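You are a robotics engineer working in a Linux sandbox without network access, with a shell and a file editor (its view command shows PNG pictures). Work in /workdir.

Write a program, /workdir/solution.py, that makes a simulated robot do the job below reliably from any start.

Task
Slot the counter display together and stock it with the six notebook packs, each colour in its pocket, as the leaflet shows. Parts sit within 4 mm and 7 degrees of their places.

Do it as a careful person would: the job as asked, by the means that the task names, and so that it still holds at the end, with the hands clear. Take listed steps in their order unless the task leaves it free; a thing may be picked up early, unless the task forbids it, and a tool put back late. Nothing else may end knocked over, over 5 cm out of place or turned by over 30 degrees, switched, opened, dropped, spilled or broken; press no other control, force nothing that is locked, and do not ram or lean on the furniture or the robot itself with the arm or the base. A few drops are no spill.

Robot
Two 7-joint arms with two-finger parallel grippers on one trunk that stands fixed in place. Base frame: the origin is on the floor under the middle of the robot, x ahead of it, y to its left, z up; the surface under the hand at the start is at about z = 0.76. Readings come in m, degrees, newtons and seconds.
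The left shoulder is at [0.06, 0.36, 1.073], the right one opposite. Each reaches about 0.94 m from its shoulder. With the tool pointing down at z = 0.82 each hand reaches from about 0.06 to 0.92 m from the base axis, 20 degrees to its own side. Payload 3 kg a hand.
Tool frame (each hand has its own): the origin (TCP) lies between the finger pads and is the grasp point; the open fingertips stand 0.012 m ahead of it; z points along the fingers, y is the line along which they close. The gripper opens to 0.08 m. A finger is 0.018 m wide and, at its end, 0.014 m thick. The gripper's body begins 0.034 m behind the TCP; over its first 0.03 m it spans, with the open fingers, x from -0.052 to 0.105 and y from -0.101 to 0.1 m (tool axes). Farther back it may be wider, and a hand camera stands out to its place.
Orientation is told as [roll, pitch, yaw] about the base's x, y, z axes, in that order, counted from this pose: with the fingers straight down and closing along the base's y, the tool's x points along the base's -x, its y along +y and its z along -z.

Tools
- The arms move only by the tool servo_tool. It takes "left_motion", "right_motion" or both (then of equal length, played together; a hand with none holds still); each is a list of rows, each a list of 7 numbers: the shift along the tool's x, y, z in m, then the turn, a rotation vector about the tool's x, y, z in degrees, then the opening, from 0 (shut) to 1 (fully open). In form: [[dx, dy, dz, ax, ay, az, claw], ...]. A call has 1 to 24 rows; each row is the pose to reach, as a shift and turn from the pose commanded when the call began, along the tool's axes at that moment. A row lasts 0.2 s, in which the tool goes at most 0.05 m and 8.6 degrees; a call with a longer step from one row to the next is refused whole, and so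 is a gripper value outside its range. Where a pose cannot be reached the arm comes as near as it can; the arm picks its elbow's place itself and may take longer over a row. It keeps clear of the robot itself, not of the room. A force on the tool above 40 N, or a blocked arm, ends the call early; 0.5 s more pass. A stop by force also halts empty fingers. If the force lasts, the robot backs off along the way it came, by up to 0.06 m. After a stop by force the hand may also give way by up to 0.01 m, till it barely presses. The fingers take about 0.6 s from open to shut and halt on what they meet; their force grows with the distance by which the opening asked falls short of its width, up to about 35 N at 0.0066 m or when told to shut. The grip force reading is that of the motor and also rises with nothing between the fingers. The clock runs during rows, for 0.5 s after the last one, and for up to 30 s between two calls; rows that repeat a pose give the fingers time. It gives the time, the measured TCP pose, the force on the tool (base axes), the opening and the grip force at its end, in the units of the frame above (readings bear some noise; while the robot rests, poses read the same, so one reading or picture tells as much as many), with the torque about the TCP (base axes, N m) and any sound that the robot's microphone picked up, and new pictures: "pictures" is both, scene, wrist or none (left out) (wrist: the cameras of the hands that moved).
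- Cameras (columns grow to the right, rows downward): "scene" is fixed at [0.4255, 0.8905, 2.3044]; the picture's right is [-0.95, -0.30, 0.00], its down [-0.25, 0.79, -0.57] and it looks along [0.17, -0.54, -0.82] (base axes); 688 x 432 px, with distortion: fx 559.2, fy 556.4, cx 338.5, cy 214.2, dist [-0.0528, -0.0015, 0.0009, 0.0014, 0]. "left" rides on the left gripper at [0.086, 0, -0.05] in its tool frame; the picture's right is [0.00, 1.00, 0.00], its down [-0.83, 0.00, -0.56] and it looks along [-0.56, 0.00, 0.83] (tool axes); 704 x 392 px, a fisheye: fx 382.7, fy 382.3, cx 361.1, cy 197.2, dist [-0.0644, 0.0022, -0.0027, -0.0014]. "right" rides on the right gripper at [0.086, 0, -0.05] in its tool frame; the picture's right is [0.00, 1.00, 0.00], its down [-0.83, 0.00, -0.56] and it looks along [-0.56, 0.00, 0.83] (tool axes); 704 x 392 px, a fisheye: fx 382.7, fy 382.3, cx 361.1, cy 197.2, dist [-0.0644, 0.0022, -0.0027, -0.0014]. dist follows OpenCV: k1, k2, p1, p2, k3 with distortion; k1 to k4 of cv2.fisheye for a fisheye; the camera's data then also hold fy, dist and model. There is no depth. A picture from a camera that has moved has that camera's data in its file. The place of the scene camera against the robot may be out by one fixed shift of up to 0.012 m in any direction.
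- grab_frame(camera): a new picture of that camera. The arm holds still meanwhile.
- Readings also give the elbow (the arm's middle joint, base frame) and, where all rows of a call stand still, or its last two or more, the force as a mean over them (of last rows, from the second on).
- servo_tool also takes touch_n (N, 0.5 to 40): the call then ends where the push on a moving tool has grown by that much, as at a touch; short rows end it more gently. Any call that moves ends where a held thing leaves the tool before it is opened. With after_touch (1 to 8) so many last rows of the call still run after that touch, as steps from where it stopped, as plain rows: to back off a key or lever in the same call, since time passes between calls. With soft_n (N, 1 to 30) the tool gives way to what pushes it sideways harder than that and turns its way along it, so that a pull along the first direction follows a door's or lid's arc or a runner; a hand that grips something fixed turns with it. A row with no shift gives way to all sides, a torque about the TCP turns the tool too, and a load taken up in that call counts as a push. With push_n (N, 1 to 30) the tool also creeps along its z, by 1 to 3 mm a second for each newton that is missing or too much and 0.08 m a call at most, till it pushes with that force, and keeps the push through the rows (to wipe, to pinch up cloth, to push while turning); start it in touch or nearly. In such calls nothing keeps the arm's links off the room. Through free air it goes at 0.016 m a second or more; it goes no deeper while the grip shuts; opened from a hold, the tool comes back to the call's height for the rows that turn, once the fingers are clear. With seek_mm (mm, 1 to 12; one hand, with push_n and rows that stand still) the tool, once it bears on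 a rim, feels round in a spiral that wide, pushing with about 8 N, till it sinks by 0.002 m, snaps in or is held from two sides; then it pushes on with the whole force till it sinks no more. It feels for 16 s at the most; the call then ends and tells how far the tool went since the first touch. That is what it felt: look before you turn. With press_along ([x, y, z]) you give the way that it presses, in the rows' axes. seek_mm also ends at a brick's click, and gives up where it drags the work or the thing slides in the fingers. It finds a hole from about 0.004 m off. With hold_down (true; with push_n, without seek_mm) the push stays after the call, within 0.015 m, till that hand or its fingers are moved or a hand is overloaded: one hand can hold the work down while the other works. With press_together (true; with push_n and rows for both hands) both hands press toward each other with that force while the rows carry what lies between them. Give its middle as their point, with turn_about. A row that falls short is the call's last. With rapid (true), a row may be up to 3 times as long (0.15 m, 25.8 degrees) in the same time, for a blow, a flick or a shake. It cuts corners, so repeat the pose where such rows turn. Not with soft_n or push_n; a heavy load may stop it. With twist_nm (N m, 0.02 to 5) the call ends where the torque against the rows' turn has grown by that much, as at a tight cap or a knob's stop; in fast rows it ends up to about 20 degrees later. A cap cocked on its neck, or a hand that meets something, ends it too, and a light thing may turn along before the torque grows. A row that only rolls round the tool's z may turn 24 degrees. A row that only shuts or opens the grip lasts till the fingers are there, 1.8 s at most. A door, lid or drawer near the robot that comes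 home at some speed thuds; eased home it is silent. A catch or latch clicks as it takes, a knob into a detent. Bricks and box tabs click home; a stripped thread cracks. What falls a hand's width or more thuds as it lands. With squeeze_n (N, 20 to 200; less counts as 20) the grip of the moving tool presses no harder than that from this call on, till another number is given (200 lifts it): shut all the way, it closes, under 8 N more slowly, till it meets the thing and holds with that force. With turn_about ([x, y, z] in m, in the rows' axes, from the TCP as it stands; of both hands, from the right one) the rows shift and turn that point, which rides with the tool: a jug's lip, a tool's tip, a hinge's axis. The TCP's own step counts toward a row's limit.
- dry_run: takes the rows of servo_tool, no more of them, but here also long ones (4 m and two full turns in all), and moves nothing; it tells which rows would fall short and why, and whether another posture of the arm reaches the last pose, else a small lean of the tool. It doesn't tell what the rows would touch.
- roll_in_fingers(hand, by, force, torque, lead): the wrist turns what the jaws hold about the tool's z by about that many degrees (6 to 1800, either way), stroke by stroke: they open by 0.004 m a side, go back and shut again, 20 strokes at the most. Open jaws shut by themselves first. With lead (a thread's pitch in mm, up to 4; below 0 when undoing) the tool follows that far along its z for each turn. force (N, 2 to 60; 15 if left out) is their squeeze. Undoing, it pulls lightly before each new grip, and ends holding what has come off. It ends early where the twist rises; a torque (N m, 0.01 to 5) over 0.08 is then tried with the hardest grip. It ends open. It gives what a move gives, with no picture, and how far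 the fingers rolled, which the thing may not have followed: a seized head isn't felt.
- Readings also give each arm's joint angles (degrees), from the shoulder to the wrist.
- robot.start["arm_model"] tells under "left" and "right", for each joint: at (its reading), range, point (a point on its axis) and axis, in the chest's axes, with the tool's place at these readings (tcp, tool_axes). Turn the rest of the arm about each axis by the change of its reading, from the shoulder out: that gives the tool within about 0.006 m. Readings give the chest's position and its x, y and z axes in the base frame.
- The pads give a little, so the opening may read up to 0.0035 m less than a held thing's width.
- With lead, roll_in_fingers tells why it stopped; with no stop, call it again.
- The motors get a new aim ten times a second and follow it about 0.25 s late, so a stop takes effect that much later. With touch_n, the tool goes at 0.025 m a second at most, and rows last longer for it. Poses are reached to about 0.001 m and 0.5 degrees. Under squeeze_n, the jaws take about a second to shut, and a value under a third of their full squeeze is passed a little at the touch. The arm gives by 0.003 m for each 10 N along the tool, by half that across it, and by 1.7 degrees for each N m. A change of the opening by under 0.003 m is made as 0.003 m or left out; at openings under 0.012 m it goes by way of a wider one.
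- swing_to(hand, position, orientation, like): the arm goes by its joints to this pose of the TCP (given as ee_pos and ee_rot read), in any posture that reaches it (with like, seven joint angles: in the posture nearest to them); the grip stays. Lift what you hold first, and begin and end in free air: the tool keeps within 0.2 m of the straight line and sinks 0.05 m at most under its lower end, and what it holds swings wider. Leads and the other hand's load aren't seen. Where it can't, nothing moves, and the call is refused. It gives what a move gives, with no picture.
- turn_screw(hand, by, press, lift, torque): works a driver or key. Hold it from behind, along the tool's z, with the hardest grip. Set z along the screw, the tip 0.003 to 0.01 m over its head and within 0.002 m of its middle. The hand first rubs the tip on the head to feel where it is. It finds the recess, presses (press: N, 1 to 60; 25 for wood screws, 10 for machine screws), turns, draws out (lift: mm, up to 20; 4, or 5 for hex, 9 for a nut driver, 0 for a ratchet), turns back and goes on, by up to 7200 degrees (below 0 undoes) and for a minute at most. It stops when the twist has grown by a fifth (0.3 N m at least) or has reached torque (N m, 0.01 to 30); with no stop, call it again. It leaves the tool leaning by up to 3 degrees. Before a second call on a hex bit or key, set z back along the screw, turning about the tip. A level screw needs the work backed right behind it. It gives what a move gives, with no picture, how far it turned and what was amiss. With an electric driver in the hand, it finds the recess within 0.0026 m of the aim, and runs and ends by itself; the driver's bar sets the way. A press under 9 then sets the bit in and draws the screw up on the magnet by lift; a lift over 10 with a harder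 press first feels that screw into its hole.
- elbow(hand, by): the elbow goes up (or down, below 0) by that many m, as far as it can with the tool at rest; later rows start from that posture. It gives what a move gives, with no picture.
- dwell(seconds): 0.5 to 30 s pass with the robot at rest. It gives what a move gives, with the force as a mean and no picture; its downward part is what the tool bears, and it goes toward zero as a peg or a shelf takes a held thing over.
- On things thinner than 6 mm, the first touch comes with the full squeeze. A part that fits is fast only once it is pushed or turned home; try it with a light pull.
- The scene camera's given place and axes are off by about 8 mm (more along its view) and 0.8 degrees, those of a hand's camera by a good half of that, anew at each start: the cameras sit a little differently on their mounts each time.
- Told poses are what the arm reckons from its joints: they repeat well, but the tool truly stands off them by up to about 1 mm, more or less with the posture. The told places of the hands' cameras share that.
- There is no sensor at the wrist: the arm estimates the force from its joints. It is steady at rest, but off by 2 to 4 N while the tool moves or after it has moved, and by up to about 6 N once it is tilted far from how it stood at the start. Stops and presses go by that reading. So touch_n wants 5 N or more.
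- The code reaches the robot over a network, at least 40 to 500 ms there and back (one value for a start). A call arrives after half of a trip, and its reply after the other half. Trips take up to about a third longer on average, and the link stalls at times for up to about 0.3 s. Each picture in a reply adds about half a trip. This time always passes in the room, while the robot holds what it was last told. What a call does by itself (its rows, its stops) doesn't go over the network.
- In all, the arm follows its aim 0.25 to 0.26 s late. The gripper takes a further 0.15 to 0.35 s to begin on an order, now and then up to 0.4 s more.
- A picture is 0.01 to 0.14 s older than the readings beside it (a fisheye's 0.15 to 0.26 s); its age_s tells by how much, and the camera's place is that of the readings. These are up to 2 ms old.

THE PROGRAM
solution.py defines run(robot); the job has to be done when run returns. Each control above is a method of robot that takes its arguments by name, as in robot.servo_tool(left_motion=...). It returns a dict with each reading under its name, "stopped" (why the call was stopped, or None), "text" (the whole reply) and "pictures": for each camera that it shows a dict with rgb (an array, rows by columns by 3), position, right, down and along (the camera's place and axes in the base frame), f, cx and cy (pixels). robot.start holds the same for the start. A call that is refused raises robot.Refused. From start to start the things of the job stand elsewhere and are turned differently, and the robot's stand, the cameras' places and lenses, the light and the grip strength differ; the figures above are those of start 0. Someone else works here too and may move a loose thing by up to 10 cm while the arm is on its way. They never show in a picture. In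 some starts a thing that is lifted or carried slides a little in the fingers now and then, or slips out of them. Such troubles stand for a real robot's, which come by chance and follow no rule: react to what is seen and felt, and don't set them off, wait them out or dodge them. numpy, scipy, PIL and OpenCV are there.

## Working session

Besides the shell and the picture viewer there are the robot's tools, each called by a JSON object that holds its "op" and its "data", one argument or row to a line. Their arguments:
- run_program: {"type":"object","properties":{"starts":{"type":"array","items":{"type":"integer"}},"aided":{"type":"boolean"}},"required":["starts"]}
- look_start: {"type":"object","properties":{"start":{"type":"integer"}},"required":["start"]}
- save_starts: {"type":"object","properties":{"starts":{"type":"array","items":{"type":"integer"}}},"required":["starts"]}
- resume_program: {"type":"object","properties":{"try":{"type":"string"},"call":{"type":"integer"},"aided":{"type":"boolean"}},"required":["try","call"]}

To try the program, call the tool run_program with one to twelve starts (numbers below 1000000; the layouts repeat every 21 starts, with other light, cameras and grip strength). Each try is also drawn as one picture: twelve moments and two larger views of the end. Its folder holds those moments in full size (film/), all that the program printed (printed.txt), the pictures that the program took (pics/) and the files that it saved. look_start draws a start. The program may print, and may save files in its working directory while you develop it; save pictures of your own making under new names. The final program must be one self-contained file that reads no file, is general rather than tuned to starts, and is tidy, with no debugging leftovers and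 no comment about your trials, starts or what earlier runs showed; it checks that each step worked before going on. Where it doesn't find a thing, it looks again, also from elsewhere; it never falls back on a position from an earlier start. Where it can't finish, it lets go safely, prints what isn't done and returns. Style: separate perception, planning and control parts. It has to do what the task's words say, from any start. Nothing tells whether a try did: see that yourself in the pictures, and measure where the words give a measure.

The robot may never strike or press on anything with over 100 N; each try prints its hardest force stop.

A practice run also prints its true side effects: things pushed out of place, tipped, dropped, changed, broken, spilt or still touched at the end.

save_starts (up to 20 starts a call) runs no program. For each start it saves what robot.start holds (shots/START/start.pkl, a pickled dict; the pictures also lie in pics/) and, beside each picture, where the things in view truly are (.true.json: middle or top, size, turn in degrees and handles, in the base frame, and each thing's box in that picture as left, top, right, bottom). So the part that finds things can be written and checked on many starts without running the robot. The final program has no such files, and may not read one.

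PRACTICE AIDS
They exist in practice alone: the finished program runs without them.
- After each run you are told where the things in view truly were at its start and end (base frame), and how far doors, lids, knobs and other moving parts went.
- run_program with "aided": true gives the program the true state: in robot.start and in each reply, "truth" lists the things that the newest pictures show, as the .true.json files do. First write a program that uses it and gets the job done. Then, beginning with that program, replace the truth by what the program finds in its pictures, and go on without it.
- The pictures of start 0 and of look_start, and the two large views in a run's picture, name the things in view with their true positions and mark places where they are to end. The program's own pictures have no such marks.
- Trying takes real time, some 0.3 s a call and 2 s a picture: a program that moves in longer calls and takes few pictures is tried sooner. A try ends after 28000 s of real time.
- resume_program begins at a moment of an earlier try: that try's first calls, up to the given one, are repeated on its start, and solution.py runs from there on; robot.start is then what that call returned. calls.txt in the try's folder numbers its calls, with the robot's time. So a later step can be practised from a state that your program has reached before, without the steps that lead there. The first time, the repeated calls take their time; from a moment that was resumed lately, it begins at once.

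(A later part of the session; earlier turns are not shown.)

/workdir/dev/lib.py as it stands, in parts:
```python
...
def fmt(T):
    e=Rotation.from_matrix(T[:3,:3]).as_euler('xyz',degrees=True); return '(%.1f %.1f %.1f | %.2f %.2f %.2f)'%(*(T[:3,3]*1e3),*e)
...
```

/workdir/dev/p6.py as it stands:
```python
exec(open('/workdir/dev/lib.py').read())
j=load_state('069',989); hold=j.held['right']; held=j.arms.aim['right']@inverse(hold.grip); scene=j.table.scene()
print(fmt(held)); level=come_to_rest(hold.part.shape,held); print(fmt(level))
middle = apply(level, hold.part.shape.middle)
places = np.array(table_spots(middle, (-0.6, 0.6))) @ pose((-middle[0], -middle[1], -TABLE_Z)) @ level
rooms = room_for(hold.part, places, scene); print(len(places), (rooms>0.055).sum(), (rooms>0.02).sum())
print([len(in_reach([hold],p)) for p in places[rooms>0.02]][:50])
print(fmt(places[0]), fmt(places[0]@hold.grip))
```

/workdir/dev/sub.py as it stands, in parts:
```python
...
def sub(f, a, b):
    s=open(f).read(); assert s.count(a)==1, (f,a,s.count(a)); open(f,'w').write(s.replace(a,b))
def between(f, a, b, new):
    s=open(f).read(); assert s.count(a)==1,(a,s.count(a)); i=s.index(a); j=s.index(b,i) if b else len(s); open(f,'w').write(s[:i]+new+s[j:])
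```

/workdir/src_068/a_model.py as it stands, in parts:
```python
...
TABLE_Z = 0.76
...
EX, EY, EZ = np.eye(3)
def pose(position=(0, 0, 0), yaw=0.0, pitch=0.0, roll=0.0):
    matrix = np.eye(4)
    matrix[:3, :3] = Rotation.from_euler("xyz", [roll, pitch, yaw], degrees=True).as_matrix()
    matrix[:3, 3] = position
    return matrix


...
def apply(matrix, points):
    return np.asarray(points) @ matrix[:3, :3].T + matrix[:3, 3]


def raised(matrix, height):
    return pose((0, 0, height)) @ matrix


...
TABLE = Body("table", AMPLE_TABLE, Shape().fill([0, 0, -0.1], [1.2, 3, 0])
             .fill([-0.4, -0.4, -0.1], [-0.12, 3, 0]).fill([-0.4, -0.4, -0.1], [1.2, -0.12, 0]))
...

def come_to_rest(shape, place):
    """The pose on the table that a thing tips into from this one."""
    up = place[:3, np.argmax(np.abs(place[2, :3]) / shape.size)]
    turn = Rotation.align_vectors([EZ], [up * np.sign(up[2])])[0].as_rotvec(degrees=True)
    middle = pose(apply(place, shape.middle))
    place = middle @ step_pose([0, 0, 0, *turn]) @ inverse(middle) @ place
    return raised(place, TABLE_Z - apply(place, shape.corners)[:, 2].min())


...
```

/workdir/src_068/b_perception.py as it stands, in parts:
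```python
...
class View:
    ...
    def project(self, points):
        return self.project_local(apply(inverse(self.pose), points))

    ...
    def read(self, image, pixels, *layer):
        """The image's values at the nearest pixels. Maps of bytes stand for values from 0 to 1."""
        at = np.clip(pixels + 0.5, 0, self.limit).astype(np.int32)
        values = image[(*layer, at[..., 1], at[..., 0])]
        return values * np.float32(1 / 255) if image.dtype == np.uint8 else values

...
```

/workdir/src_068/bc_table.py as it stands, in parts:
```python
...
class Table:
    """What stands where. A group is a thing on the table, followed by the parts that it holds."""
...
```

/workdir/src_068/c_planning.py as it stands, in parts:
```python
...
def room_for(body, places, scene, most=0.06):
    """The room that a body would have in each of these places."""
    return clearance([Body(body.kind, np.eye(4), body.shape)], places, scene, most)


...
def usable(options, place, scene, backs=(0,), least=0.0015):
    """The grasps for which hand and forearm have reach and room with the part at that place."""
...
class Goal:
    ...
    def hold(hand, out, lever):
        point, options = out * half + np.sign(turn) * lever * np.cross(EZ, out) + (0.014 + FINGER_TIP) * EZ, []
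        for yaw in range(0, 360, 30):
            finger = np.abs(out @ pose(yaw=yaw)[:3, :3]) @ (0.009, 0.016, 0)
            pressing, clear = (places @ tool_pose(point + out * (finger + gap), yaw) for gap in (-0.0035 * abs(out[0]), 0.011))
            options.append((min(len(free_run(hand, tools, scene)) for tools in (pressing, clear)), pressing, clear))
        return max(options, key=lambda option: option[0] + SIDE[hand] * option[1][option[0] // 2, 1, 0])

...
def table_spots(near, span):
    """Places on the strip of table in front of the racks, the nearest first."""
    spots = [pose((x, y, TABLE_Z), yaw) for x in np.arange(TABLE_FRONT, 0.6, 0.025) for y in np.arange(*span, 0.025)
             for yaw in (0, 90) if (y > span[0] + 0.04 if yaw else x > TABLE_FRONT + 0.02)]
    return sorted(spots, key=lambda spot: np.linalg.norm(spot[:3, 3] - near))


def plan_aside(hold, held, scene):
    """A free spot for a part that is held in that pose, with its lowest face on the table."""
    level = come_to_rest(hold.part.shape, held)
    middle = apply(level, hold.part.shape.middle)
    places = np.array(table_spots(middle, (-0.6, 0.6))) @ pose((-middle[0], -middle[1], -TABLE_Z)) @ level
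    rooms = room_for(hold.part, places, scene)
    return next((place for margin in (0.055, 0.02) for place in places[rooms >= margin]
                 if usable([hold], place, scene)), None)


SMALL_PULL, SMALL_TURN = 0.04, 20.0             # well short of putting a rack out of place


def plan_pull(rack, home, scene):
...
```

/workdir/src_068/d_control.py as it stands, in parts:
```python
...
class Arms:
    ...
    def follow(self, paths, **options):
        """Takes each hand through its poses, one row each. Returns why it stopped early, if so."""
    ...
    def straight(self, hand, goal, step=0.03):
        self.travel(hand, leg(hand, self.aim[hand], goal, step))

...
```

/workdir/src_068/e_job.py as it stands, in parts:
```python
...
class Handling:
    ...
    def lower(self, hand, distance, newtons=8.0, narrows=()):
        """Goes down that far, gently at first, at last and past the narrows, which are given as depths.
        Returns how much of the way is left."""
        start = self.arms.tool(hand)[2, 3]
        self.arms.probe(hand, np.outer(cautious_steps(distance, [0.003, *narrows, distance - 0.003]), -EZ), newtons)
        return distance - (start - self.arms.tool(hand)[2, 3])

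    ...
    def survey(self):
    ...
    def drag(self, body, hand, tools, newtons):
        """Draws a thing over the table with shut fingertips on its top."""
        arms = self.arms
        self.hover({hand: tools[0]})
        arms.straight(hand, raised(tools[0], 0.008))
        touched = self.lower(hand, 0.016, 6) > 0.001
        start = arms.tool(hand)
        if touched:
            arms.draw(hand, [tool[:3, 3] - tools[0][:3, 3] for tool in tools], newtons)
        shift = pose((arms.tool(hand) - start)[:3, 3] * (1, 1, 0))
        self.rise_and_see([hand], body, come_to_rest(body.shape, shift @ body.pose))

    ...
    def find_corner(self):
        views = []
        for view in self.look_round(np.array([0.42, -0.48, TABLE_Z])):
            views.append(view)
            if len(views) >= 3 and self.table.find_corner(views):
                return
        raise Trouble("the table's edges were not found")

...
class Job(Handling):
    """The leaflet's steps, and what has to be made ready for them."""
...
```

```bash
cd /workdir; ls dev; cat dev/x_drop2.py; cat build.py; cat src/bc_table.py; grep -n "def table_edge" -A45 src/b_perception.py
```

```text
L.sh
base.py
c1.py
c2.py
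c3.py
c4.py
chk.py
chk2.py
cover.py
dbg2.py
dbg3.py
dbg4.py
dbg5.py
dbg_carry.py
e1.py
edge1.py
edge2.py
ends.py
ev.sh
fk.py
fork.py
h1.py
h2.py
h3.py
he0_left.npy
he0_right.npy
hooks.py
last.sh
lay.py
layouts.pkl
lib.py
m1.py
m2.py
m3.py
m4.py
m5.py
m6.py
m7.py
meas.py
mini.py
p1.py
p2.py
p3.py
p4.py
p5.py
p6.py
paper.py
pfit.py
pic.py
pp.sh
s2.py
show.py
slips.py
sub.py
survey_old.py
t1.py
t10.py
t11.py
t12.py
t13.py
t14.py
t2.py
t20.py
t3.py
t4.py
t5.py
t6.py
t7.py
t8.py
t9.py
tail.py
top.py
w.sh
w1.py
why.py
x_board.py
x_down.py
x_drop.py
x_drop2.py
x_edge.py
x_flip.py
x_grip.py
x_hook.py
x_pinch.py
x_press.py
x_roll.py
x_roll2.py
x_roll3.py
x_turn.py
x_two.py
x_wall.py
zone.py

_rng = np.random.default_rng(_CFG.get('seed', 0))
_ins, _trv = Job.insert, Arms.travel
def _drop_insert(s, hand, place):
    i = 20 - len(s.steps_left()) if len(s.steps) == 20 else [x.name + str(x.place[:3, 3]) for x in leaflet()].index(s.steps_left()[0].name + str(s.steps_left()[0].place[:3, 3]))
    if i in _CFG['drops']:
        _CFG['drops'].remove(i); _S['drop'] = hand
    return _ins(s, hand, place)
def _drop_travel(a, hand, path):
    if _S.get('drop') != hand: return _trv(a, hand, path)
    _S['drop'] = None
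    xy = np.array([p[:2, 3] for p in path]); moving = np.flatnonzero(np.linalg.norm(xy - xy[0], axis=1) > 0.01)
    k = int(_rng.integers(max(0, moving[0] - 1) if len(moving) else 0, len(path) - 1))
    path = path[:a.ROWS]; k = min(k, len(path) - 1); path = path + path[-1:] * max(0, min(k + 5, 24) - len(path))
    claw = a.claw[hand]; w = min(1, a.opening(hand) / 0.08 + 0.12)
    _log('TESTDROP', _S['job'].held[hand].part.name, 'row', k, 'of', len(path), _fmt(path[k] @ DOWN))
    motion = [[*pose_step(inverse(a.aim[hand]) @ p).tolist(), w if k - 1 <= j < k + 3 else claw] for j, p in enumerate(path)]
    a.robot.servo_tool(**{hand + '_motion': motion})
    a.state = a.robot.servo_tool(**{hand + '_motion': [[0, 0, 0, 0, 0, 0, claw]] * 3})
    a.aim[hand] = a.tool(hand)
    a.follow({hand: [a.aim[hand]]})
    return _trv(a, hand, leg(hand, a.aim[hand], path[-1]))
Job.insert, Arms.travel = _drop_insert, _drop_travel
#!/usr/bin/env python3
"""build.py final | build.py [key=value ...] [state=runs/.../state_xxx.pkl]"""
import sys, glob, base64, zlib, re
src = ''.join(open(f).read() for f in sorted(glob.glob('/workdir/src/[a-e]*_*.py')))
if sys.argv[1:] != ['final']:
    cfg = {}; exp = ''
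    for a in sys.argv[1:]:
        k, v = a.split('=')
        if k == 'state':
            cfg['state'] = base64.b64encode(zlib.compress(open(v, 'rb').read())).decode()
            cfg['call'] = int(re.search(r'state_(\d+)', v).group(1)); cfg['skip'] = re.search(r'state_\d+_(survey|bring_plinth|calibrate|fit|lost)', v).group(1).replace('lost', 'fit'); print('resume at call', cfg['call'])
        elif k == 'exp': exp = open(v).read()
        else: cfg[k] = eval(v)
    src += open('/workdir/dev/tail.py').read().replace('__HOOKS__', open('/workdir/dev/hooks.py').read()).replace('__CFG__', repr(cfg)) + exp
compile(src, 'solution.py', 'exec')
open('/workdir/solution.py', 'w').write(src)
print(len(src.splitlines()), 'lines')


# ---- What the pictures have shown so far

GOOD_FIT = 0.5


def laid_flat(body, others):
    """The body's pose with a face flat on the table, if it is close to that or has nothing to lean on."""
    place, middle = come_to_rest(body.shape, body.pose), pose(body.shape.middle)
    distance, angle = gap_between(place @ middle, body.pose @ middle)
    return place if distance < 0.003 and angle < 4 or room_for(body, body.pose, others)[0] > 0.006 else None


def fit_leaning(views, rack, scene):
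    """Fits a rack by its own edges, and then how each of its parts leans in it."""
    base, found = rack[0], rack[0].pose
    search(views, [base], scene, pose(base.middle), [0.006, 0.006, 0, 0, 0, 1], budget=1000)
    refine(views, [base], scene, [on_table([base])], (2.5, 2))
    move_bodies(rack[1:], base.pose @ inverse(found))
    for part in rack[1:]:
        fits = []
        leaning = [stood_up(part.pose) @ pose(roll=share * MOST_LEAN[base.kind]) for share in (0, -0.5, 0.5, -1, 1)]
        for part.pose in (part.pose, *leaning):
            refine(views, [part], scene, [Freedom([part], [0.0005, 0.0002, 0, 0.5, 0, 0.2], part.pose)], (4, 2))
            fits.append((support(views, [part], scene) + 0.04 * (not fits), part.pose))
        part.pose = max(fits, key=lambda fit: fit[0])[1]


def fit_shifted(views, body, others):
    """A plain block that was moved along its edges still fits by halves where it was."""
    before, fit = body.pose, support(views, [body], others)
    if fit < 0.75:
        shifts = itertools.product((-0.06, 0, 0.06), repeat=2)
        hunt(views, [body], others, [pose((x, y, 0)) @ before for x, y in shifts], 0.03, 12)
        if support(views, [body], others) < max(fit + 0.12, 0.65) or room_for(body, body.pose, others)[0] < -0.003:
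            body.pose = before


class Table:
    """What stands where. A group is a thing on the table, followed by the parts that it holds."""

    def __init__(self):
        self.mounts = {hand: np.eye(4) for hand in HANDS}
        self.slack = 0.002              # how far off the cameras' places may be, even with the mounts
        self.display = loaded("plinth")
        self.racks = [loaded("board rack", BOARD_RACK), loaded("pack rack", PACK_RACK),
                      loaded("post stand", POST_STAND)]
        self.loose, self.lost = [], []
        TABLE.pose = AMPLE_TABLE

    @property
    def groups(self):
        return [self.display, *self.racks, *self.loose]

    @property
    def racked(self):
        return [body for rack in self.racks for body in rack]

    def scene(self, without=()):
        return [body for group in self.groups for body in group if body not in without]

    def group_of(self, body):
        return next(group for group in self.groups if body in group)

    def remove(self, body):
        self.group_of(body).remove(body)
        self.loose = [group for group in self.loose if group]

    def lose(self, part):
        if part in self.scene():
            self.remove(part)
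        if part not in self.lost:
            self.lost.append(part)

    def read(self, views):
        """Finds the whole kit. Returns the name of something that it could not find, if any."""
        scene = []
        for group in [self.display, *self.racks]:
            find(views, group, scene)
            scene += group
            if support(views, group, scene) < 0.7 * GOOD_FIT:
                return group[0].kind
        self.loose = []
        self.calibrate(views, self.groups)
        wanted = ["low riser", "tall riser"] * 2
        while wanted:
            riser = find_loose(views, set(wanted), self.scene())
            if riser is None:
                return wanted[0]
            wanted.remove(riser.kind)
            self.loose.append([riser])
        self.calibrate(views, self.groups)
        packs = self.racks[1][1:]
        for pack, colour in zip(packs, pack_colours(views, packs, self.scene())):
            pack.name = f"{colour} pack"
        return None

    def calibrate(self, views, groups):
        """Finds how each camera truly sits on its hand, from its views of things of known shape.
        Tells how well they fit."""
        bodies, mounts = [body for group in groups for body in group], {}
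        for hand in HANDS:
            mounts[hand] = Freedom([view for view in views if view.hand == hand], [0.003, 0.003, 0.008] + [0.4] * 3)
            mounts[hand].moved = pose_step(self.mounts[hand])
        for view in views:
            view.pose = view.told @ self.mounts[view.hand]
        refine(views, bodies, self.scene(), [*mounts.values(), *map(on_table, groups), *unsteady(views)],
               (18, 13, 9, 6, 4, 2.5, 2))
        self.mounts = {hand: step_pose(freedom.moved) for hand, freedom in mounts.items()}
        return support(views, bodies, self.scene())

    def confirm(self, views, group, span=0.012, held=()):
        """Looks for a group near where it was. Tells whether it is there."""
        flat = laid_flat(group[0], self.scene(without=group))
        scene, before = [*self.scene(), *held], [body.pose for body in group]
        if flat is not None:
            place_bodies(group, flat)
        search(views, group, scene, pose(group[0].middle), [span, span, 0, 0, 0, 300 * span], budget=1500)
        freedom = on_table(group) if flat is not None else Freedom(group, [0.003, 0.003, 0.001, 1, 1, 3], pose(group[0].middle))
        refine(views, group, scene, [freedom, *unsteady(views, self.slack, 200 * self.slack)])
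        if group[0].kind in MOST_LEAN:
            fit_leaning(views, group, scene)
        if len(group) == 1 and flat is not None:
            fit_shifted(views, group[0], [body for body in scene if body is not group[0]])
        if support(views, group, scene) >= GOOD_FIT:
            return True
        for body, place in zip(group, before):
            body.pose = place
        return False

    def track(self, views, group, start):
        """Looks for a group that was slid, all along its way from the start to where it should be."""
        end = group[0].pose
        distance, angle = gap_between(start, end)
        shares = np.linspace(0, 1, 2 + int(max(distance / 0.035, angle / 14)))
        hunt(views, group, self.scene(without=group), [blend(start, end, share) for share in shares], 0.025, 8)

    def find_again(self, views, group):
        """Looks far and wide for a rack or the display, when it is no longer where it was."""
        before, others = group[0].pose, self.scene(without=group)
        starts = [before @ pose((x, y, 0), yaw) for x, y, yaw in
                  itertools.product((-0.08, 0, 0.08), (-0.08, 0, 0.08), (-30, 0, 30))]
        for look in (lambda: hunt(views, group, others, starts, 0.04, 15), lambda: find(views, group, others)):
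            look()
            if support(views, group, self.scene()) >= GOOD_FIT:
                return True
            place_bodies(group, before)
        return False

    def find_lost(self, views, part, near):
        """Looks for a lost part in any pose, once the things round it are made sure of."""
        for group in self.groups:
            if np.linalg.norm((group[0].middle - near)[:2]) < 0.3:
                self.confirm(views, group, 0.006)
        if not find_fallen(views, part, self.scene(), near):
            return False
        part.snags, part.fallen = [], True
        self.lost.remove(part)
        self.loose.append([part])
        self.confirm(views, [part], 0.004)
        return True

    def find_corner(self, views):
        """Looks for the table's front edge and its right one. Tells whether it found both."""
        front = table_edge(views, self.scene(), 0, (0.24, 0.39), (-0.48, -0.25))
        right = table_edge(views, self.scene(), 1, (-0.8, -0.44), (0.38, 0.6))
        if None not in (front, right):
            TABLE.pose = pose((front, right, TABLE_Z))
        return None not in (front, right)

    def measure_part(self, views, part, spread, spans, least=1.2 * GOOD_FIT):
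        """Fits one part on its own, beside the group that it stands in."""
        before = part.pose
        fit = fit_near(views, part, [], self.scene(), before, spans, lambda: [Freedom([part], spread, part.pose)])
        if fit < least:
            part.pose = before
        return part.pose is not before

    def measure_racked(self, views, part):
        return self.measure_part(views, part, [0.001, 0.0007, 0, 0.5, 0, 0.5], (0.004, 0, 0, 0, 0, 0), 0.8 * GOOD_FIT)

    def measure_fitted(self, views, part):
        """A post has hardly any play in its hole, but enough to lean."""
        if part.kind == "post":
            return self.measure_part(views, part, [0.0003, 0.0003, 0.0003, 1, 1, 0.5], (0, 0, 0, 3, 3, 0))
        return self.measure_part(views, part, [0.002, 0.001, 0.0005, 1, 0.5, 0.5], (0.003, 0.002, 0, 0, 0, 2))

    def measure_held(self, views, part, tool):
        """Fits a held part and the display at once; the first view is that of the holding hand.
        A post shows too little of its ends to tell how high it is held."""
        frame, ends = pose(tool[:3, 3]), part.kind != "post"
        frame[:3, :3] = Rotation.align_vectors([tool[:3, 1], EZ], [EY, EZ], [100, 1])[0].as_matrix()

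        def freedoms():
            return [Freedom([part], [0.001 + 0.002 * ends, 0.0004, 0.003 * ends, 0.1, 3, 0.1], frame),
                    Freedom(self.display, [0.002, 0.002, 0.001, 0.15, 0.15, 0.5], self.display[0].pose),
                    *unsteady(views[1:], 0.001, 0.3)]

        return any(fit_near(views, part, self.display, [*self.scene(), part], frame,
                            scale * np.array([0.02 * ends, 0, 0.028 * ends, 0, 12, 0]), freedoms) >= 0.8 * GOOD_FIT
                   for scale in (1, 2.5))

    def measure_offered(self, views, part, tool):
        """Fits a part that one hand offers to the other; it may have slid between the pads."""
        return any(fit_near(views, part, [], [*self.scene(), part], tool, scale * np.array([0.015, 0, 0.02, 0, 12, 0]),
                            lambda: [Freedom([part], [0.003, 0.001, 0.003, 1, 3, 1], tool), *unsteady(views[1:], 0.001, 0.3)])
                   >= 0.8 * GOOD_FIT for scale in (1, 2.5))

    def sits(self, part, place):
        """Whether the part is in that place on the plinth, with both its ends."""
        seat, ends = turned_like(part, self.display[0].pose @ place), part.shape.ends + part.shape.middle
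        distance = np.linalg.norm(apply(seat, ends) - apply(part.pose, ends), axis=1).max()
        return distance < (0.008 if part.kind == "post" else 0.0045) and gap_between(seat, part.pose)[1] < 6
435:def table_edge(views, scene, axis, across, along):
436-    """Where on that axis the table ends: at the sharpest change of shade that the views agree on."""
437-    places, changes = np.arange(*across, 0.001), []
438-    for view, at in itertools.product(views, np.arange(*along, 0.01)):
439-        points = np.outer(places, np.eye(3)[axis]) + at * np.eye(3)[1 - axis] + TABLE_Z * EZ
440-        shades = np.where(in_sight(view, points, scene)[:, None], view.read(view.image, view.project(points)), np.nan)
441-        changes.append(np.linalg.norm(shades[4:] - shades[:-4], axis=1))
442-    levels = [np.percentile(seen, 30) if len(seen) >= 20 else 0 for seen in (row[np.isfinite(row)] for row in np.transpose(changes))]
443-    return places[np.argmax(levels) + 2] if max(levels) > 20 else None
444-
445-
446-def pack_colours(views, packs, scene):
447-    """The colour of each pack's front cover; each colour is given once."""
448-    names = [name for row in POCKETS for name in row]
449-    cover = np.array([[x, -0.0152, z] for x in np.linspace(-0.03, 0.035, 9) for z in np.linspace(0.05, 0.138, 12)])
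450-    misfit = np.ones((len(packs), len(names)))
451-    for row, pack in enumerate(packs):
452-        points, tints = apply(pack.pose, cover), []
453-        for view in views:
454-            pixels = view.project(points[in_sight(view, points, scene, pack)])
455-            tints.extend(np.transpose([view.read(channel, pixels) for channel in view.chroma()[:2]]))
456-        if tints:
457-            misfit[row] = np.linalg.norm(np.median(tints, 0) - [COLOURS[name] for name in names], axis=1)
458-    _, columns = linear_sum_assignment(misfit ** 2)
459-    return [names[column] for column in columns]
```

```bash
cd /workdir; cat dev/tail.py; cat dev/x_edge.py; cat dev/edge2.py; cat dev/sub.py; cat dev/hooks.py | head -120
```

```text
# ---------------- DEV TAIL ----------------
import pickle as _pk, base64 as _b64, time as _tm, traceback as _tb, zlib as _zl
np.set_printoptions(precision=4, suppress=True, linewidth=220)
_CFG = __CFG__
_S = dict(n=0, t=0.0, truth={}, job=None, k=0, shots={})
def _log(*a):
    line = ' '.join(map(str, (f"[{_S['n']:4d} {_S['t']:6.1f}]", *a))); open('log.txt', 'a').write(line + '\n'); _S['last'] = line[-160:]
def _fmt(T):
    e = Rotation.from_matrix(T[:3, :3]).as_euler('xyz', degrees=True)
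    return '(%.1f %.1f %.1f | %.2f %.2f %.2f)' % (*(T[:3, 3] * 1e3), *e)
def _d(a, b):
    s = pose_step(inverse(a) @ b)
    return '(%.2f %.2f %.2f | %.2f %.2f %.2f)' % (*(s[:3] * 1e3), *s[3:])
class _Robot:
    def __init__(s, r): s.r = r; s.start = r.start; s.Refused = r.Refused; _S['t'] = r.start['time_s']
    def __getattr__(s, name):
        f = getattr(s.r, name)
        def g(**kw):
            _S['n'] += 1
            out = f(**kw); _S['t'] = out.get('time_s', _S['t'])
            if out.get('truth'): _S['truth'] = out['truth']
            if name != 'grab_frame':
                hs = [h for h in HANDS if h + '_motion' in kw or kw.get('hand') == h]
                snd = [l for l in out.get('text', '').split('\n') if 'sound' in l.lower() or 'heard' in l.lower() or 'fell short' in l.lower()]
                if 'push_n' in kw and _CFG.get('pushtext'): _log(out['text'][:400])
                if out.get('stopped') or snd or 'push_n' in kw or _CFG.get('verbose') or 'touch_n' in kw:
                    _log('   .', name, {k: v for k, v in kw.items() if 'motion' not in k}, 'STOP ' + str(out['stopped']).replace('the force on the tool changed by as much as was asked', 'touch').replace('stopped in ', '').replace("; the commanded pose now lies on the row's line, as far along as the tool got", '')[:_CFG.get('stoplen', 60)] if out.get('stopped') else '', *snd,
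                         *[f"{h[0]} {np.array(out[h + '_ee_pos'])} F{out[h + '_contact_force']} w{out[h + '_gripper_width']}" for h in hs])
            return out
        return g
def _overlay(view, bodies, scene, sc=1.5):
    im = cv2.resize(np.ascontiguousarray(view.rgb[:, :, ::-1]), None, fx=sc, fy=sc, interpolation=cv2.INTER_CUBIC)
    for l in outlines([view], bodies, scene, 300):
        for (u, v), o in zip(view.project(l.points), l.borne_out()):
            cv2.circle(im, (int(((u + .5) * sc - .5) * 16), int(((v + .5) * sc - .5) * 16)), 14, (0, 255, 0) if o else (255, 0, 255), -1, cv2.LINE_AA, 4)
    return np.ascontiguousarray(im[::-1, ::-1])
def _save(tag, views, bodies, scene, force=False):
    if not (_CFG.get('overlays') or force): return
    ims = [_overlay(v, bodies, scene, 1.5 if len(views) < 3 else 1) for v in views[:8]]
    nc = 1 if len(ims) < 3 else 2
    while len(ims) % nc: ims.append(ims[0] * 0)
    _S['k'] += 1
    cv2.imwrite(f"o{_S['n']:04d}_{_S['k']:03d}_{tag.replace(' ', '_')}.jpg", np.vstack([np.hstack(ims[i:i + nc]) for i in range(0, len(ims), nc)]))
def _wrap(cls, name, before=None, after=None):
    f = getattr(cls, name)
    def g(self, *a, **k):
        ctx = before(self, *a, **k) if before else None
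        r = f(self, *a, **k)
        if after: after(self, ctx, r, *a, **k)
        return r
    setattr(cls, name, g)
__HOOKS__
class _P(_pk.Pickler):
    def persistent_id(s, o):
        if isinstance(o, Shape): return 'S' + next((k for k, v in SHAPES.items() if v is o), 'post')
        if isinstance(o, _Robot): return 'R'
        if isinstance(o, type) and o.__name__ in globals() and globals()[o.__name__] is o and o.__module__ == __name__: return 'C' + o.__name__
        return None
    def reducer_override(s, o):
        if type(o).__module__ == __name__ and not isinstance(o, (type, Shape, _Robot)) and hasattr(o, '__dict__'):
            import copyreg
            return copyreg._reconstructor, (type(o), object, None), {k: v for k, v in o.__dict__.items() if k != 'state'}
        return NotImplemented
class _U(_pk.Unpickler):
    def persistent_load(s, i): return SHAPES[i[1:]] if i[0] == 'S' else _S['robot'] if i == 'R' else globals()[i[1:]]
def _dump(job, tag):
    with open(f"state_{_S['n']:04d}_{tag.replace(' ', '_')}.pkl", 'wb') as f: _P(f).dump(job)
_run = run
def run(robot):
    import io
    _S['robot'] = robot = _Robot(robot)
    if _CFG.get('state'):
        job = _U(io.BytesIO(_zl.decompress(_b64.b64decode(_CFG['state'])))).load()
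        for b in [*job.table.scene(), *job.table.lost, *(g.part for g in job.held.values())]: b.__dict__.setdefault('fallen', False); b.__dict__.setdefault('misses', 0)
        job.arms.state = robot.start; _S['n'] = _CFG['call']
        def init(self, robot): self.__dict__.update(job.__dict__)
        Job.__init__ = init
    t = _tm.process_time()
    try: _run(robot)
    except _Done: _log('DEV STOP')
    except Exception: _log('EXC', '\n'.join(l for l in _tb.format_exc().split('\n') if ('File' in l and not l.endswith(' in g')) or l[:1] not in ' ')[-700:])
    print(_S.get('last', ''))
    _log('end; cpu %.0f' % (_tm.process_time() - t))
    if _CFG.get('shots'): _pk.dump(_S['shots'], open('shots.pkl', 'wb'))

def _work(s):
    t, arms = s.table, s.arms
    part = t.lost.pop(); t.loose.append([part]); part.pose = pose((0.5376, -0.3768, 0.775), -39.53, 0, 90)
    TABLE.pose = pose((0.321, -0.498, 0.76))
    arms.aim = {h: arms.tool(h) for h in HANDS}; arms.claw = {h: min(1, arms.opening(h) / 0.08) for h in HANDS}
    s.locate(part, [s.view('right')], 0.02)
    goal = Goal(part, pose((0.5, -0.3, TABLE_Z), -90), t.scene())
    hand, place = s.pick(part, goal)
    s.arms.picture(hand)
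    s.put_down(hand, place)
    s.locate(part, [s.overlook(part)], 0.02); _log('RESULT', _fmt(part.pose))
    raise _Done
Job.work = _work
exec(open('/workdir/dev/lib.py').read())
ims=[]
for s in sys.argv[1:]:
    st=pickle.load(open(f'shots/{s}/start.pkl','rb')); p=st['pictures']['scene']
    R=np.array([p['right'],p['down'],p['along']]); K=np.array([[p['f'],0,p['cx']],[0,p.get('fy',p['f']),p['cy']],[0,0,1]])
    xs=np.arange(1.35,-0.1,-0.004); ys=np.arange(1.0,-1.0,-0.004)
    P=np.stack([*np.meshgrid(xs,ys,indexing='ij'),np.full((len(xs),len(ys)),0.76)],-1).reshape(-1,3)
    c=(P-p['position'])@R.T
    uv,_=cv2.projectPoints(c,np.zeros(3),np.zeros(3),K,np.array(p['dist'],float))
    uv=uv.reshape(len(xs),len(ys),2).astype(np.float32)
    im=cv2.remap(np.ascontiguousarray(p['rgb'][:,:,::-1]),uv[...,0],uv[...,1],cv2.INTER_LINEAR)
    for x in (0.2,0.3,0.4): im[int((1.35-x)/0.004),::4]=(0,0,255)
    for y in (-0.8,-0.7,-0.6,0.6,0.7,0.8): im[::4,int((1-y)/0.004)]=(0,0,255)
    cv2.putText(im,s,(5,20),0,0.7,(0,255,255),2); ims.append(im)
mosaic(ims,3)
T='/workdir/src/bc_table.py'
A,B,S,C,D,J=['/workdir/src/'+n+'.py' for n in ('a_model','b_perception','bb_search','c_planning','d_control','e_job')]
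def sub(f, a, b):
    s=open(f).read(); assert s.count(a)==1, (f,a,s.count(a)); open(f,'w').write(s.replace(a,b))
def between(f, a, b, new):
    s=open(f).read(); assert s.count(a)==1,(a,s.count(a)); i=s.index(a); j=s.index(b,i) if b else len(s); open(f,'w').write(s[:i]+new+s[j:])
class _Done(BaseException): pass
def _rel(tb, p): return _fmt(inverse(tb.display[0].pose) @ p.pose)
_wrap(Table, 'read', None, lambda s, c, r, views: (_log('read ->', r, *[f"\n      {g[0].kind} {_fmt(g[0].pose)} sup {support(views, g, s.scene()):.2f}" for g in s.groups], [p.name for p in s.racks[1][1:]]), _save('read', views, s.scene(), s.scene(), r is not None)))
_wrap(Table, 'calibrate', None, lambda s, c, r, views, groups: (_log('mounts', *[_d(np.eye(4), s.mounts[h]) for h in HANDS], 'plinth', _fmt(s.display[0].pose)), len(groups) == 1 and _save('calib', views, groups[0], s.scene())))
_wrap(Table, 'confirm', lambda s, v, g, *a, **k: g[0].pose, lambda s, c, r, views, g, *a, **k: ((not r or gap_between(c, g[0].pose)[0] > 0.001) and _log('  confirm', g[0].kind, r, _d(c, g[0].pose), 'sup %.2f' % support(views, g, s.scene())), not r and _save('NOconfirm ' + g[0].kind, views, g, s.scene(), True)))
_wrap(Table, 'find_again', lambda s, v, g: g[0].pose, lambda s, c, r, views, g: (_log('  find_again', g[0].kind, r, _d(c, g[0].pose)), _save('again ' + g[0].kind, views, g, s.scene(), True)))
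_wrap(Table, 'find_lost', lambda s, v, p, near: _dump(_S['job'], 'lost'), lambda s, c, r, views, p, near: (_log('  FOUND' if r else '  NOT FOUND', p.name, len(views), _fmt(p.pose), 'rel', _rel(s, p), 'sup %.2f' % support(views, [p], s.scene())), _save('lost ' + p.name, views, [p], s.scene(), True)))
_wrap(Table, 'measure_part', lambda s, v, p, *a, **k: p.pose, lambda s, c, r, views, p, *a, **k: (_log('  part', p.name, r, _d(c, p.pose), 'sup %.2f' % support(views, [p], s.scene())), _save('part ' + p.name, views, [p], s.scene(), not r)))
_wrap(Table, 'measure_held', lambda s, v, p, *a, **k: (p.pose, s.display[0].pose), lambda s, c, r, views, p, *a, **k: (_log('  held', r, 'moved', _d(c[0], p.pose), 'disp', _d(c[1], s.display[0].pose), 'rel', _rel(s, p), 'sup', *['%.2f' % support([v], [p], [*s.scene(), p]) for v in views]), _save('held ' + p.name, views, [p, *s.display], [*s.scene(), p], not r)))
_wrap(Table, 'measure_offered', lambda s, v, p, *a, **k: p.pose, lambda s, c, r, views, p, *a, **k: (_log('  offered', r, 'moved', _d(c, p.pose), 'sup', *['%.2f' % support([v], [p], [*s.scene(), p]) for v in views]), _save('offered ' + p.name, views, [p], [*s.scene(), p], True)))
def _stage(name):
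    def before(s, *a, **k):
        tag = name + (' ' + a[0].name if a else '')
        _S['stage'] = _S.get('stage', 0) + 1; _S['job'] = s
        _dump(s, tag); _log('=====', tag)
        if _S['stage'] > _CFG.get('stages', 99): raise _Done()
    _wrap(Job, name, before)
    f = getattr(Job, name)
    def g(s, *a, **k):
        _S['job'] = s
        if _CFG.get('skip') and name != _CFG['skip']: return
        _CFG['skip'] = None
        return f(s, *a, **k)
    setattr(Job, name, g)
for _n in ('survey', 'bring_plinth', 'calibrate', 'fit'): _stage(_n)
_wrap(Handling, 'close_on', None, lambda s, c, r, g, pl: _log(' close_on', g.part.name, g.hand, _fmt(g.grip @ DOWN), 'tool', _fmt(g.part.pose @ g.grip @ DOWN), r, 'w', s.arms.opening(g.hand)))
_wrap(Handling, 'lower', None, lambda s, c, r, h, d, *a: _log('  lower %.1f left %.1f' % (d * 1e3, r * 1e3)))
_wrap(Handling, 'drag', lambda s, g, h, t, n: _log(' drag', g.kind, h, len(t), _fmt(t[0] @ DOWN), _fmt(t[-1] @ DOWN)), lambda s, c, r, g, *a: _log(' dragged to', _fmt(g.pose)))
_wrap(Job, 'carry_plinth', lambda s, g: _log(' turn from', _fmt(s.table.display[0].pose)), lambda s, c, r, *a: _log(' turned', r, _fmt(s.table.display[0].pose)))
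_wrap(Handling, 'rise_and_see', lambda s, hands, b, place: _log('  expected', _fmt(place)))
_wrap(Arms, 'follow', None, lambda s, c, r, paths, **k: len(paths) > 1 and _log('  two hands', len(paths['left']), 'Q', s.state['left_joint angles'], s.state['right_joint angles'], 'F', s.force('left'), s.force('right'), 'miss', *['%.1f' % (1e3 * gap_between(s.tool(h), paths[h][-1])[0]) for h in HANDS]))
_wrap(Job, 'true_up', lambda s, st: _log(' TRUEUP', _rel(s.table, st.part)), lambda s, c, r, st: _log(' trued', _rel(s.table, st.part)))
_fs = fit_shifted
def fit_shifted(views, body, others):
    b = body.pose; _fs(views, body, others)
    if body.pose is not b: _log('  SHIFTED', body.kind, _d(b, body.pose))
_wrap(Job, 'slide_rack', lambda s, r, g: _log(' slide', r[0].kind, _d(r[0].pose, g)))
_wrap(Handling, 'nudge', lambda s, r, *k: _log(' nudge', r.kind, _fmt(r.pose), k[1:]))
_wrap(Handling, 'hook_up', lambda s, g: _log(' HOOK', g.hand, _fmt(g.part.pose @ g.hook.grip @ DOWN), 'tilt %.0f' % tilt_of(g.part.pose @ g.hook.grip), g.hook.depth, _fmt(g.grip @ DOWN)), lambda s, c, r, g: (_log(' hooked', r, s.arms.opening(g.hand)), s.arms.picture(g.hand)))
_wrap(Table, 'find_corner', None, lambda s, c, r, views: (_log(' corner', r, _fmt(TABLE.pose)), _save('corner', views, [], s.scene(), True)))
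_wrap(Handling, 'hand_over', lambda s, h, g: _log(' HANDOVER from', h))
_wrap(Handling, 'put_down', lambda s, h, p: _log(' put_down', s.held[h].part.name, _fmt(p)))
_travel = Arms.travel
def _trav(s, hand, path, *a, **k):
    start = s.aim[hand]; q = s.state[hand + '_joint angles']
    try: return _travel(s, hand, path, *a, **k)
    except Trouble as e:
        w = Wrist(hand, path[-1])
        if 'lost what' not in str(e): _log('TRAVEL FAIL', hand, _fmt(start @ DOWN), '->', _fmt(path[-1] @ DOWN), 'at', _fmt(s.tool(hand) @ DOWN), 'q', q, '->', s.state[hand + '_joint angles'], 'wrist %.3f tw %.0f bend %.0f roll %.0f' % (w.stretch, w.twist, w.bend, w.roll), 'other', _fmt(s.tool(OTHER[hand]) @ DOWN), 'elbows', s.state['left_elbow'], s.state['right_elbow'], 'WHY', s.state['text'][:300].replace('\n', ' '))
        raise
Arms.travel = _trav
_wrap(Job, 'insert', None, lambda s, c, r, h, place: _log(' inserted, height %.1f drop %.1f' % (s.height_over(h, place) * 1e3, r * 1e3)))
_wrap(Job, 'has_gone_in', None, lambda s, c, r, *a: r or _log('  NOT IN'))
_rw = right_way_round
def right_way_round(views, part, scene, last):
    b = part.pose; r = _rw(views, part, scene, last); _log('  way round', part.name, _d(b, r)); return r
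_wrap(Arms, 'unwind', lambda s, h, t: (s.state[h + '_joint angles'], _S['t']), lambda s, c, r, h, t: _log('  unwind', h, c[0], '->', s.state[h + '_joint angles'], '%.1fs' % (_S['t'] - c[1])))
_ti = Trouble.__init__
def _tinit(s, *a): _ti(s, *a); _log('  Trouble:', *a)
Trouble.__init__ = _tinit
_wrap(Job, 'recover', lambda s, *a: _log('RECOVER'))
def _lose(s, part):
    if part not in s.lost:
        _log('SLIP/LOST', part.name, _fmt(part.pose)); _S['robot'].grab_frame(camera='scene')
_wrap(Table, 'lose', _lose)
_wrap(Handling, 'lift_out', lambda s, h: _log(' lift', s.held[h].part.name, h))
if _CFG.get('goon'):
    _persist = Job.persist
    def _pers(s, action, *a):
        try: return _persist(s, action, *a)
        except Trouble as e:
            if not a: raise
            _log('GAVE UP on', a[0].name, e); _S['robot'].grab_frame(camera='scene')
            s.finish(); s.steps.remove(a[0]); s.table.lost = []
    Job.persist = _pers
if 'attempts' in _CFG: ATTEMPTS = _CFG['attempts']
```

```bash
cd /workdir; cat > /tmp/ed.py <<'E'
exec(open('/workdir/dev/sub.py').read())
sub(A,'''def come_to_rest(shape, place):
    """The pose on the table that a thing tips into from this one."""
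    up = place[:3, np.argmax(np.abs(place[2, :3]) / shape.size)]''','''def come_to_rest(shape, place, steadied=False):
    """The pose on the table that a thing tips into from this one; steadied, the nearest level one."""
    up = place[:3, np.argmax(np.abs(place[2, :3]) / (1 if steadied else shape.size))]''')
between(C,'def plan_aside(','SMALL_PULL, SMALL_TURN','''def plan_aside(hold, held, scene):
    """A free spot for a part that is held in that pose: on the face that it would tip onto, or else on its lowest one."""
    for steadied, margin in itertools.product((False, True), (0.055, 0.02)):
        level = come_to_rest(hold.part.shape, held, steadied)
        middle = apply(level, hold.part.shape.middle)
        places = np.array(table_spots(middle, (-0.6, 0.6))) @ pose((-middle[0], -middle[1], -TABLE_Z)) @ level
        for place in places[room_for(hold.part, places, scene) >= margin]:
            if usable([hold], place, scene):
                return place
    return None


''')
sub(J,'''        arms.straight(hand, raised(tools[0], 0.008))
        touched = self.lower(hand, 0.016, 6) > 0.001
''','''        down = [raised(tools[0], lift) for lift in np.linspace(0.045, 0.008, 9)]
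        touched = not arms.follow({hand: down}, touch_n=10) and self.lower(hand, 0.016, 6) > 0.001
''')
E
python /tmp/ed.py; cat >> dev/p6.py <<'E'
t=time.time(); p=plan_aside(hold,held,scene); print(fmt(p), time.time()-t)
E
python dev/p6.py | tail -1
cat > dev/x_corner.py <<'E'

_fc = Table.find_corner
def _fc2(t, views):
    r = _fc(t, views); ims = []
    for v in views[:4]:
        im = np.ascontiguousarray(v.rgb[:, :, ::-1]).copy()
        pts = apply(TABLE.pose, np.r_[np.outer(np.arange(0, 0.5, 0.02), EX), np.outer(np.arange(0, 0.5, 0.02), EY)])
        for u, w in v.project(pts):
            if abs(u) < 2000 and abs(w) < 2000: cv2.circle(im, (int(u), int(w)), 2, (0, 0, 255), -1)
        ims.append(im)
    cv2.imwrite('corner.jpg', np.hstack(ims[:3]))
    return r
Table.find_corner = _fc2
def _work(s):
    s.survey(); s.find_corner()
    raise _Done
Job.work = _work
E
python build.py exp=dev/x_corner.py
```

```text
(515.0 150.0 760.0 | -0.00 0.00 0.60) 1.4814140796661377
3283 lines
```

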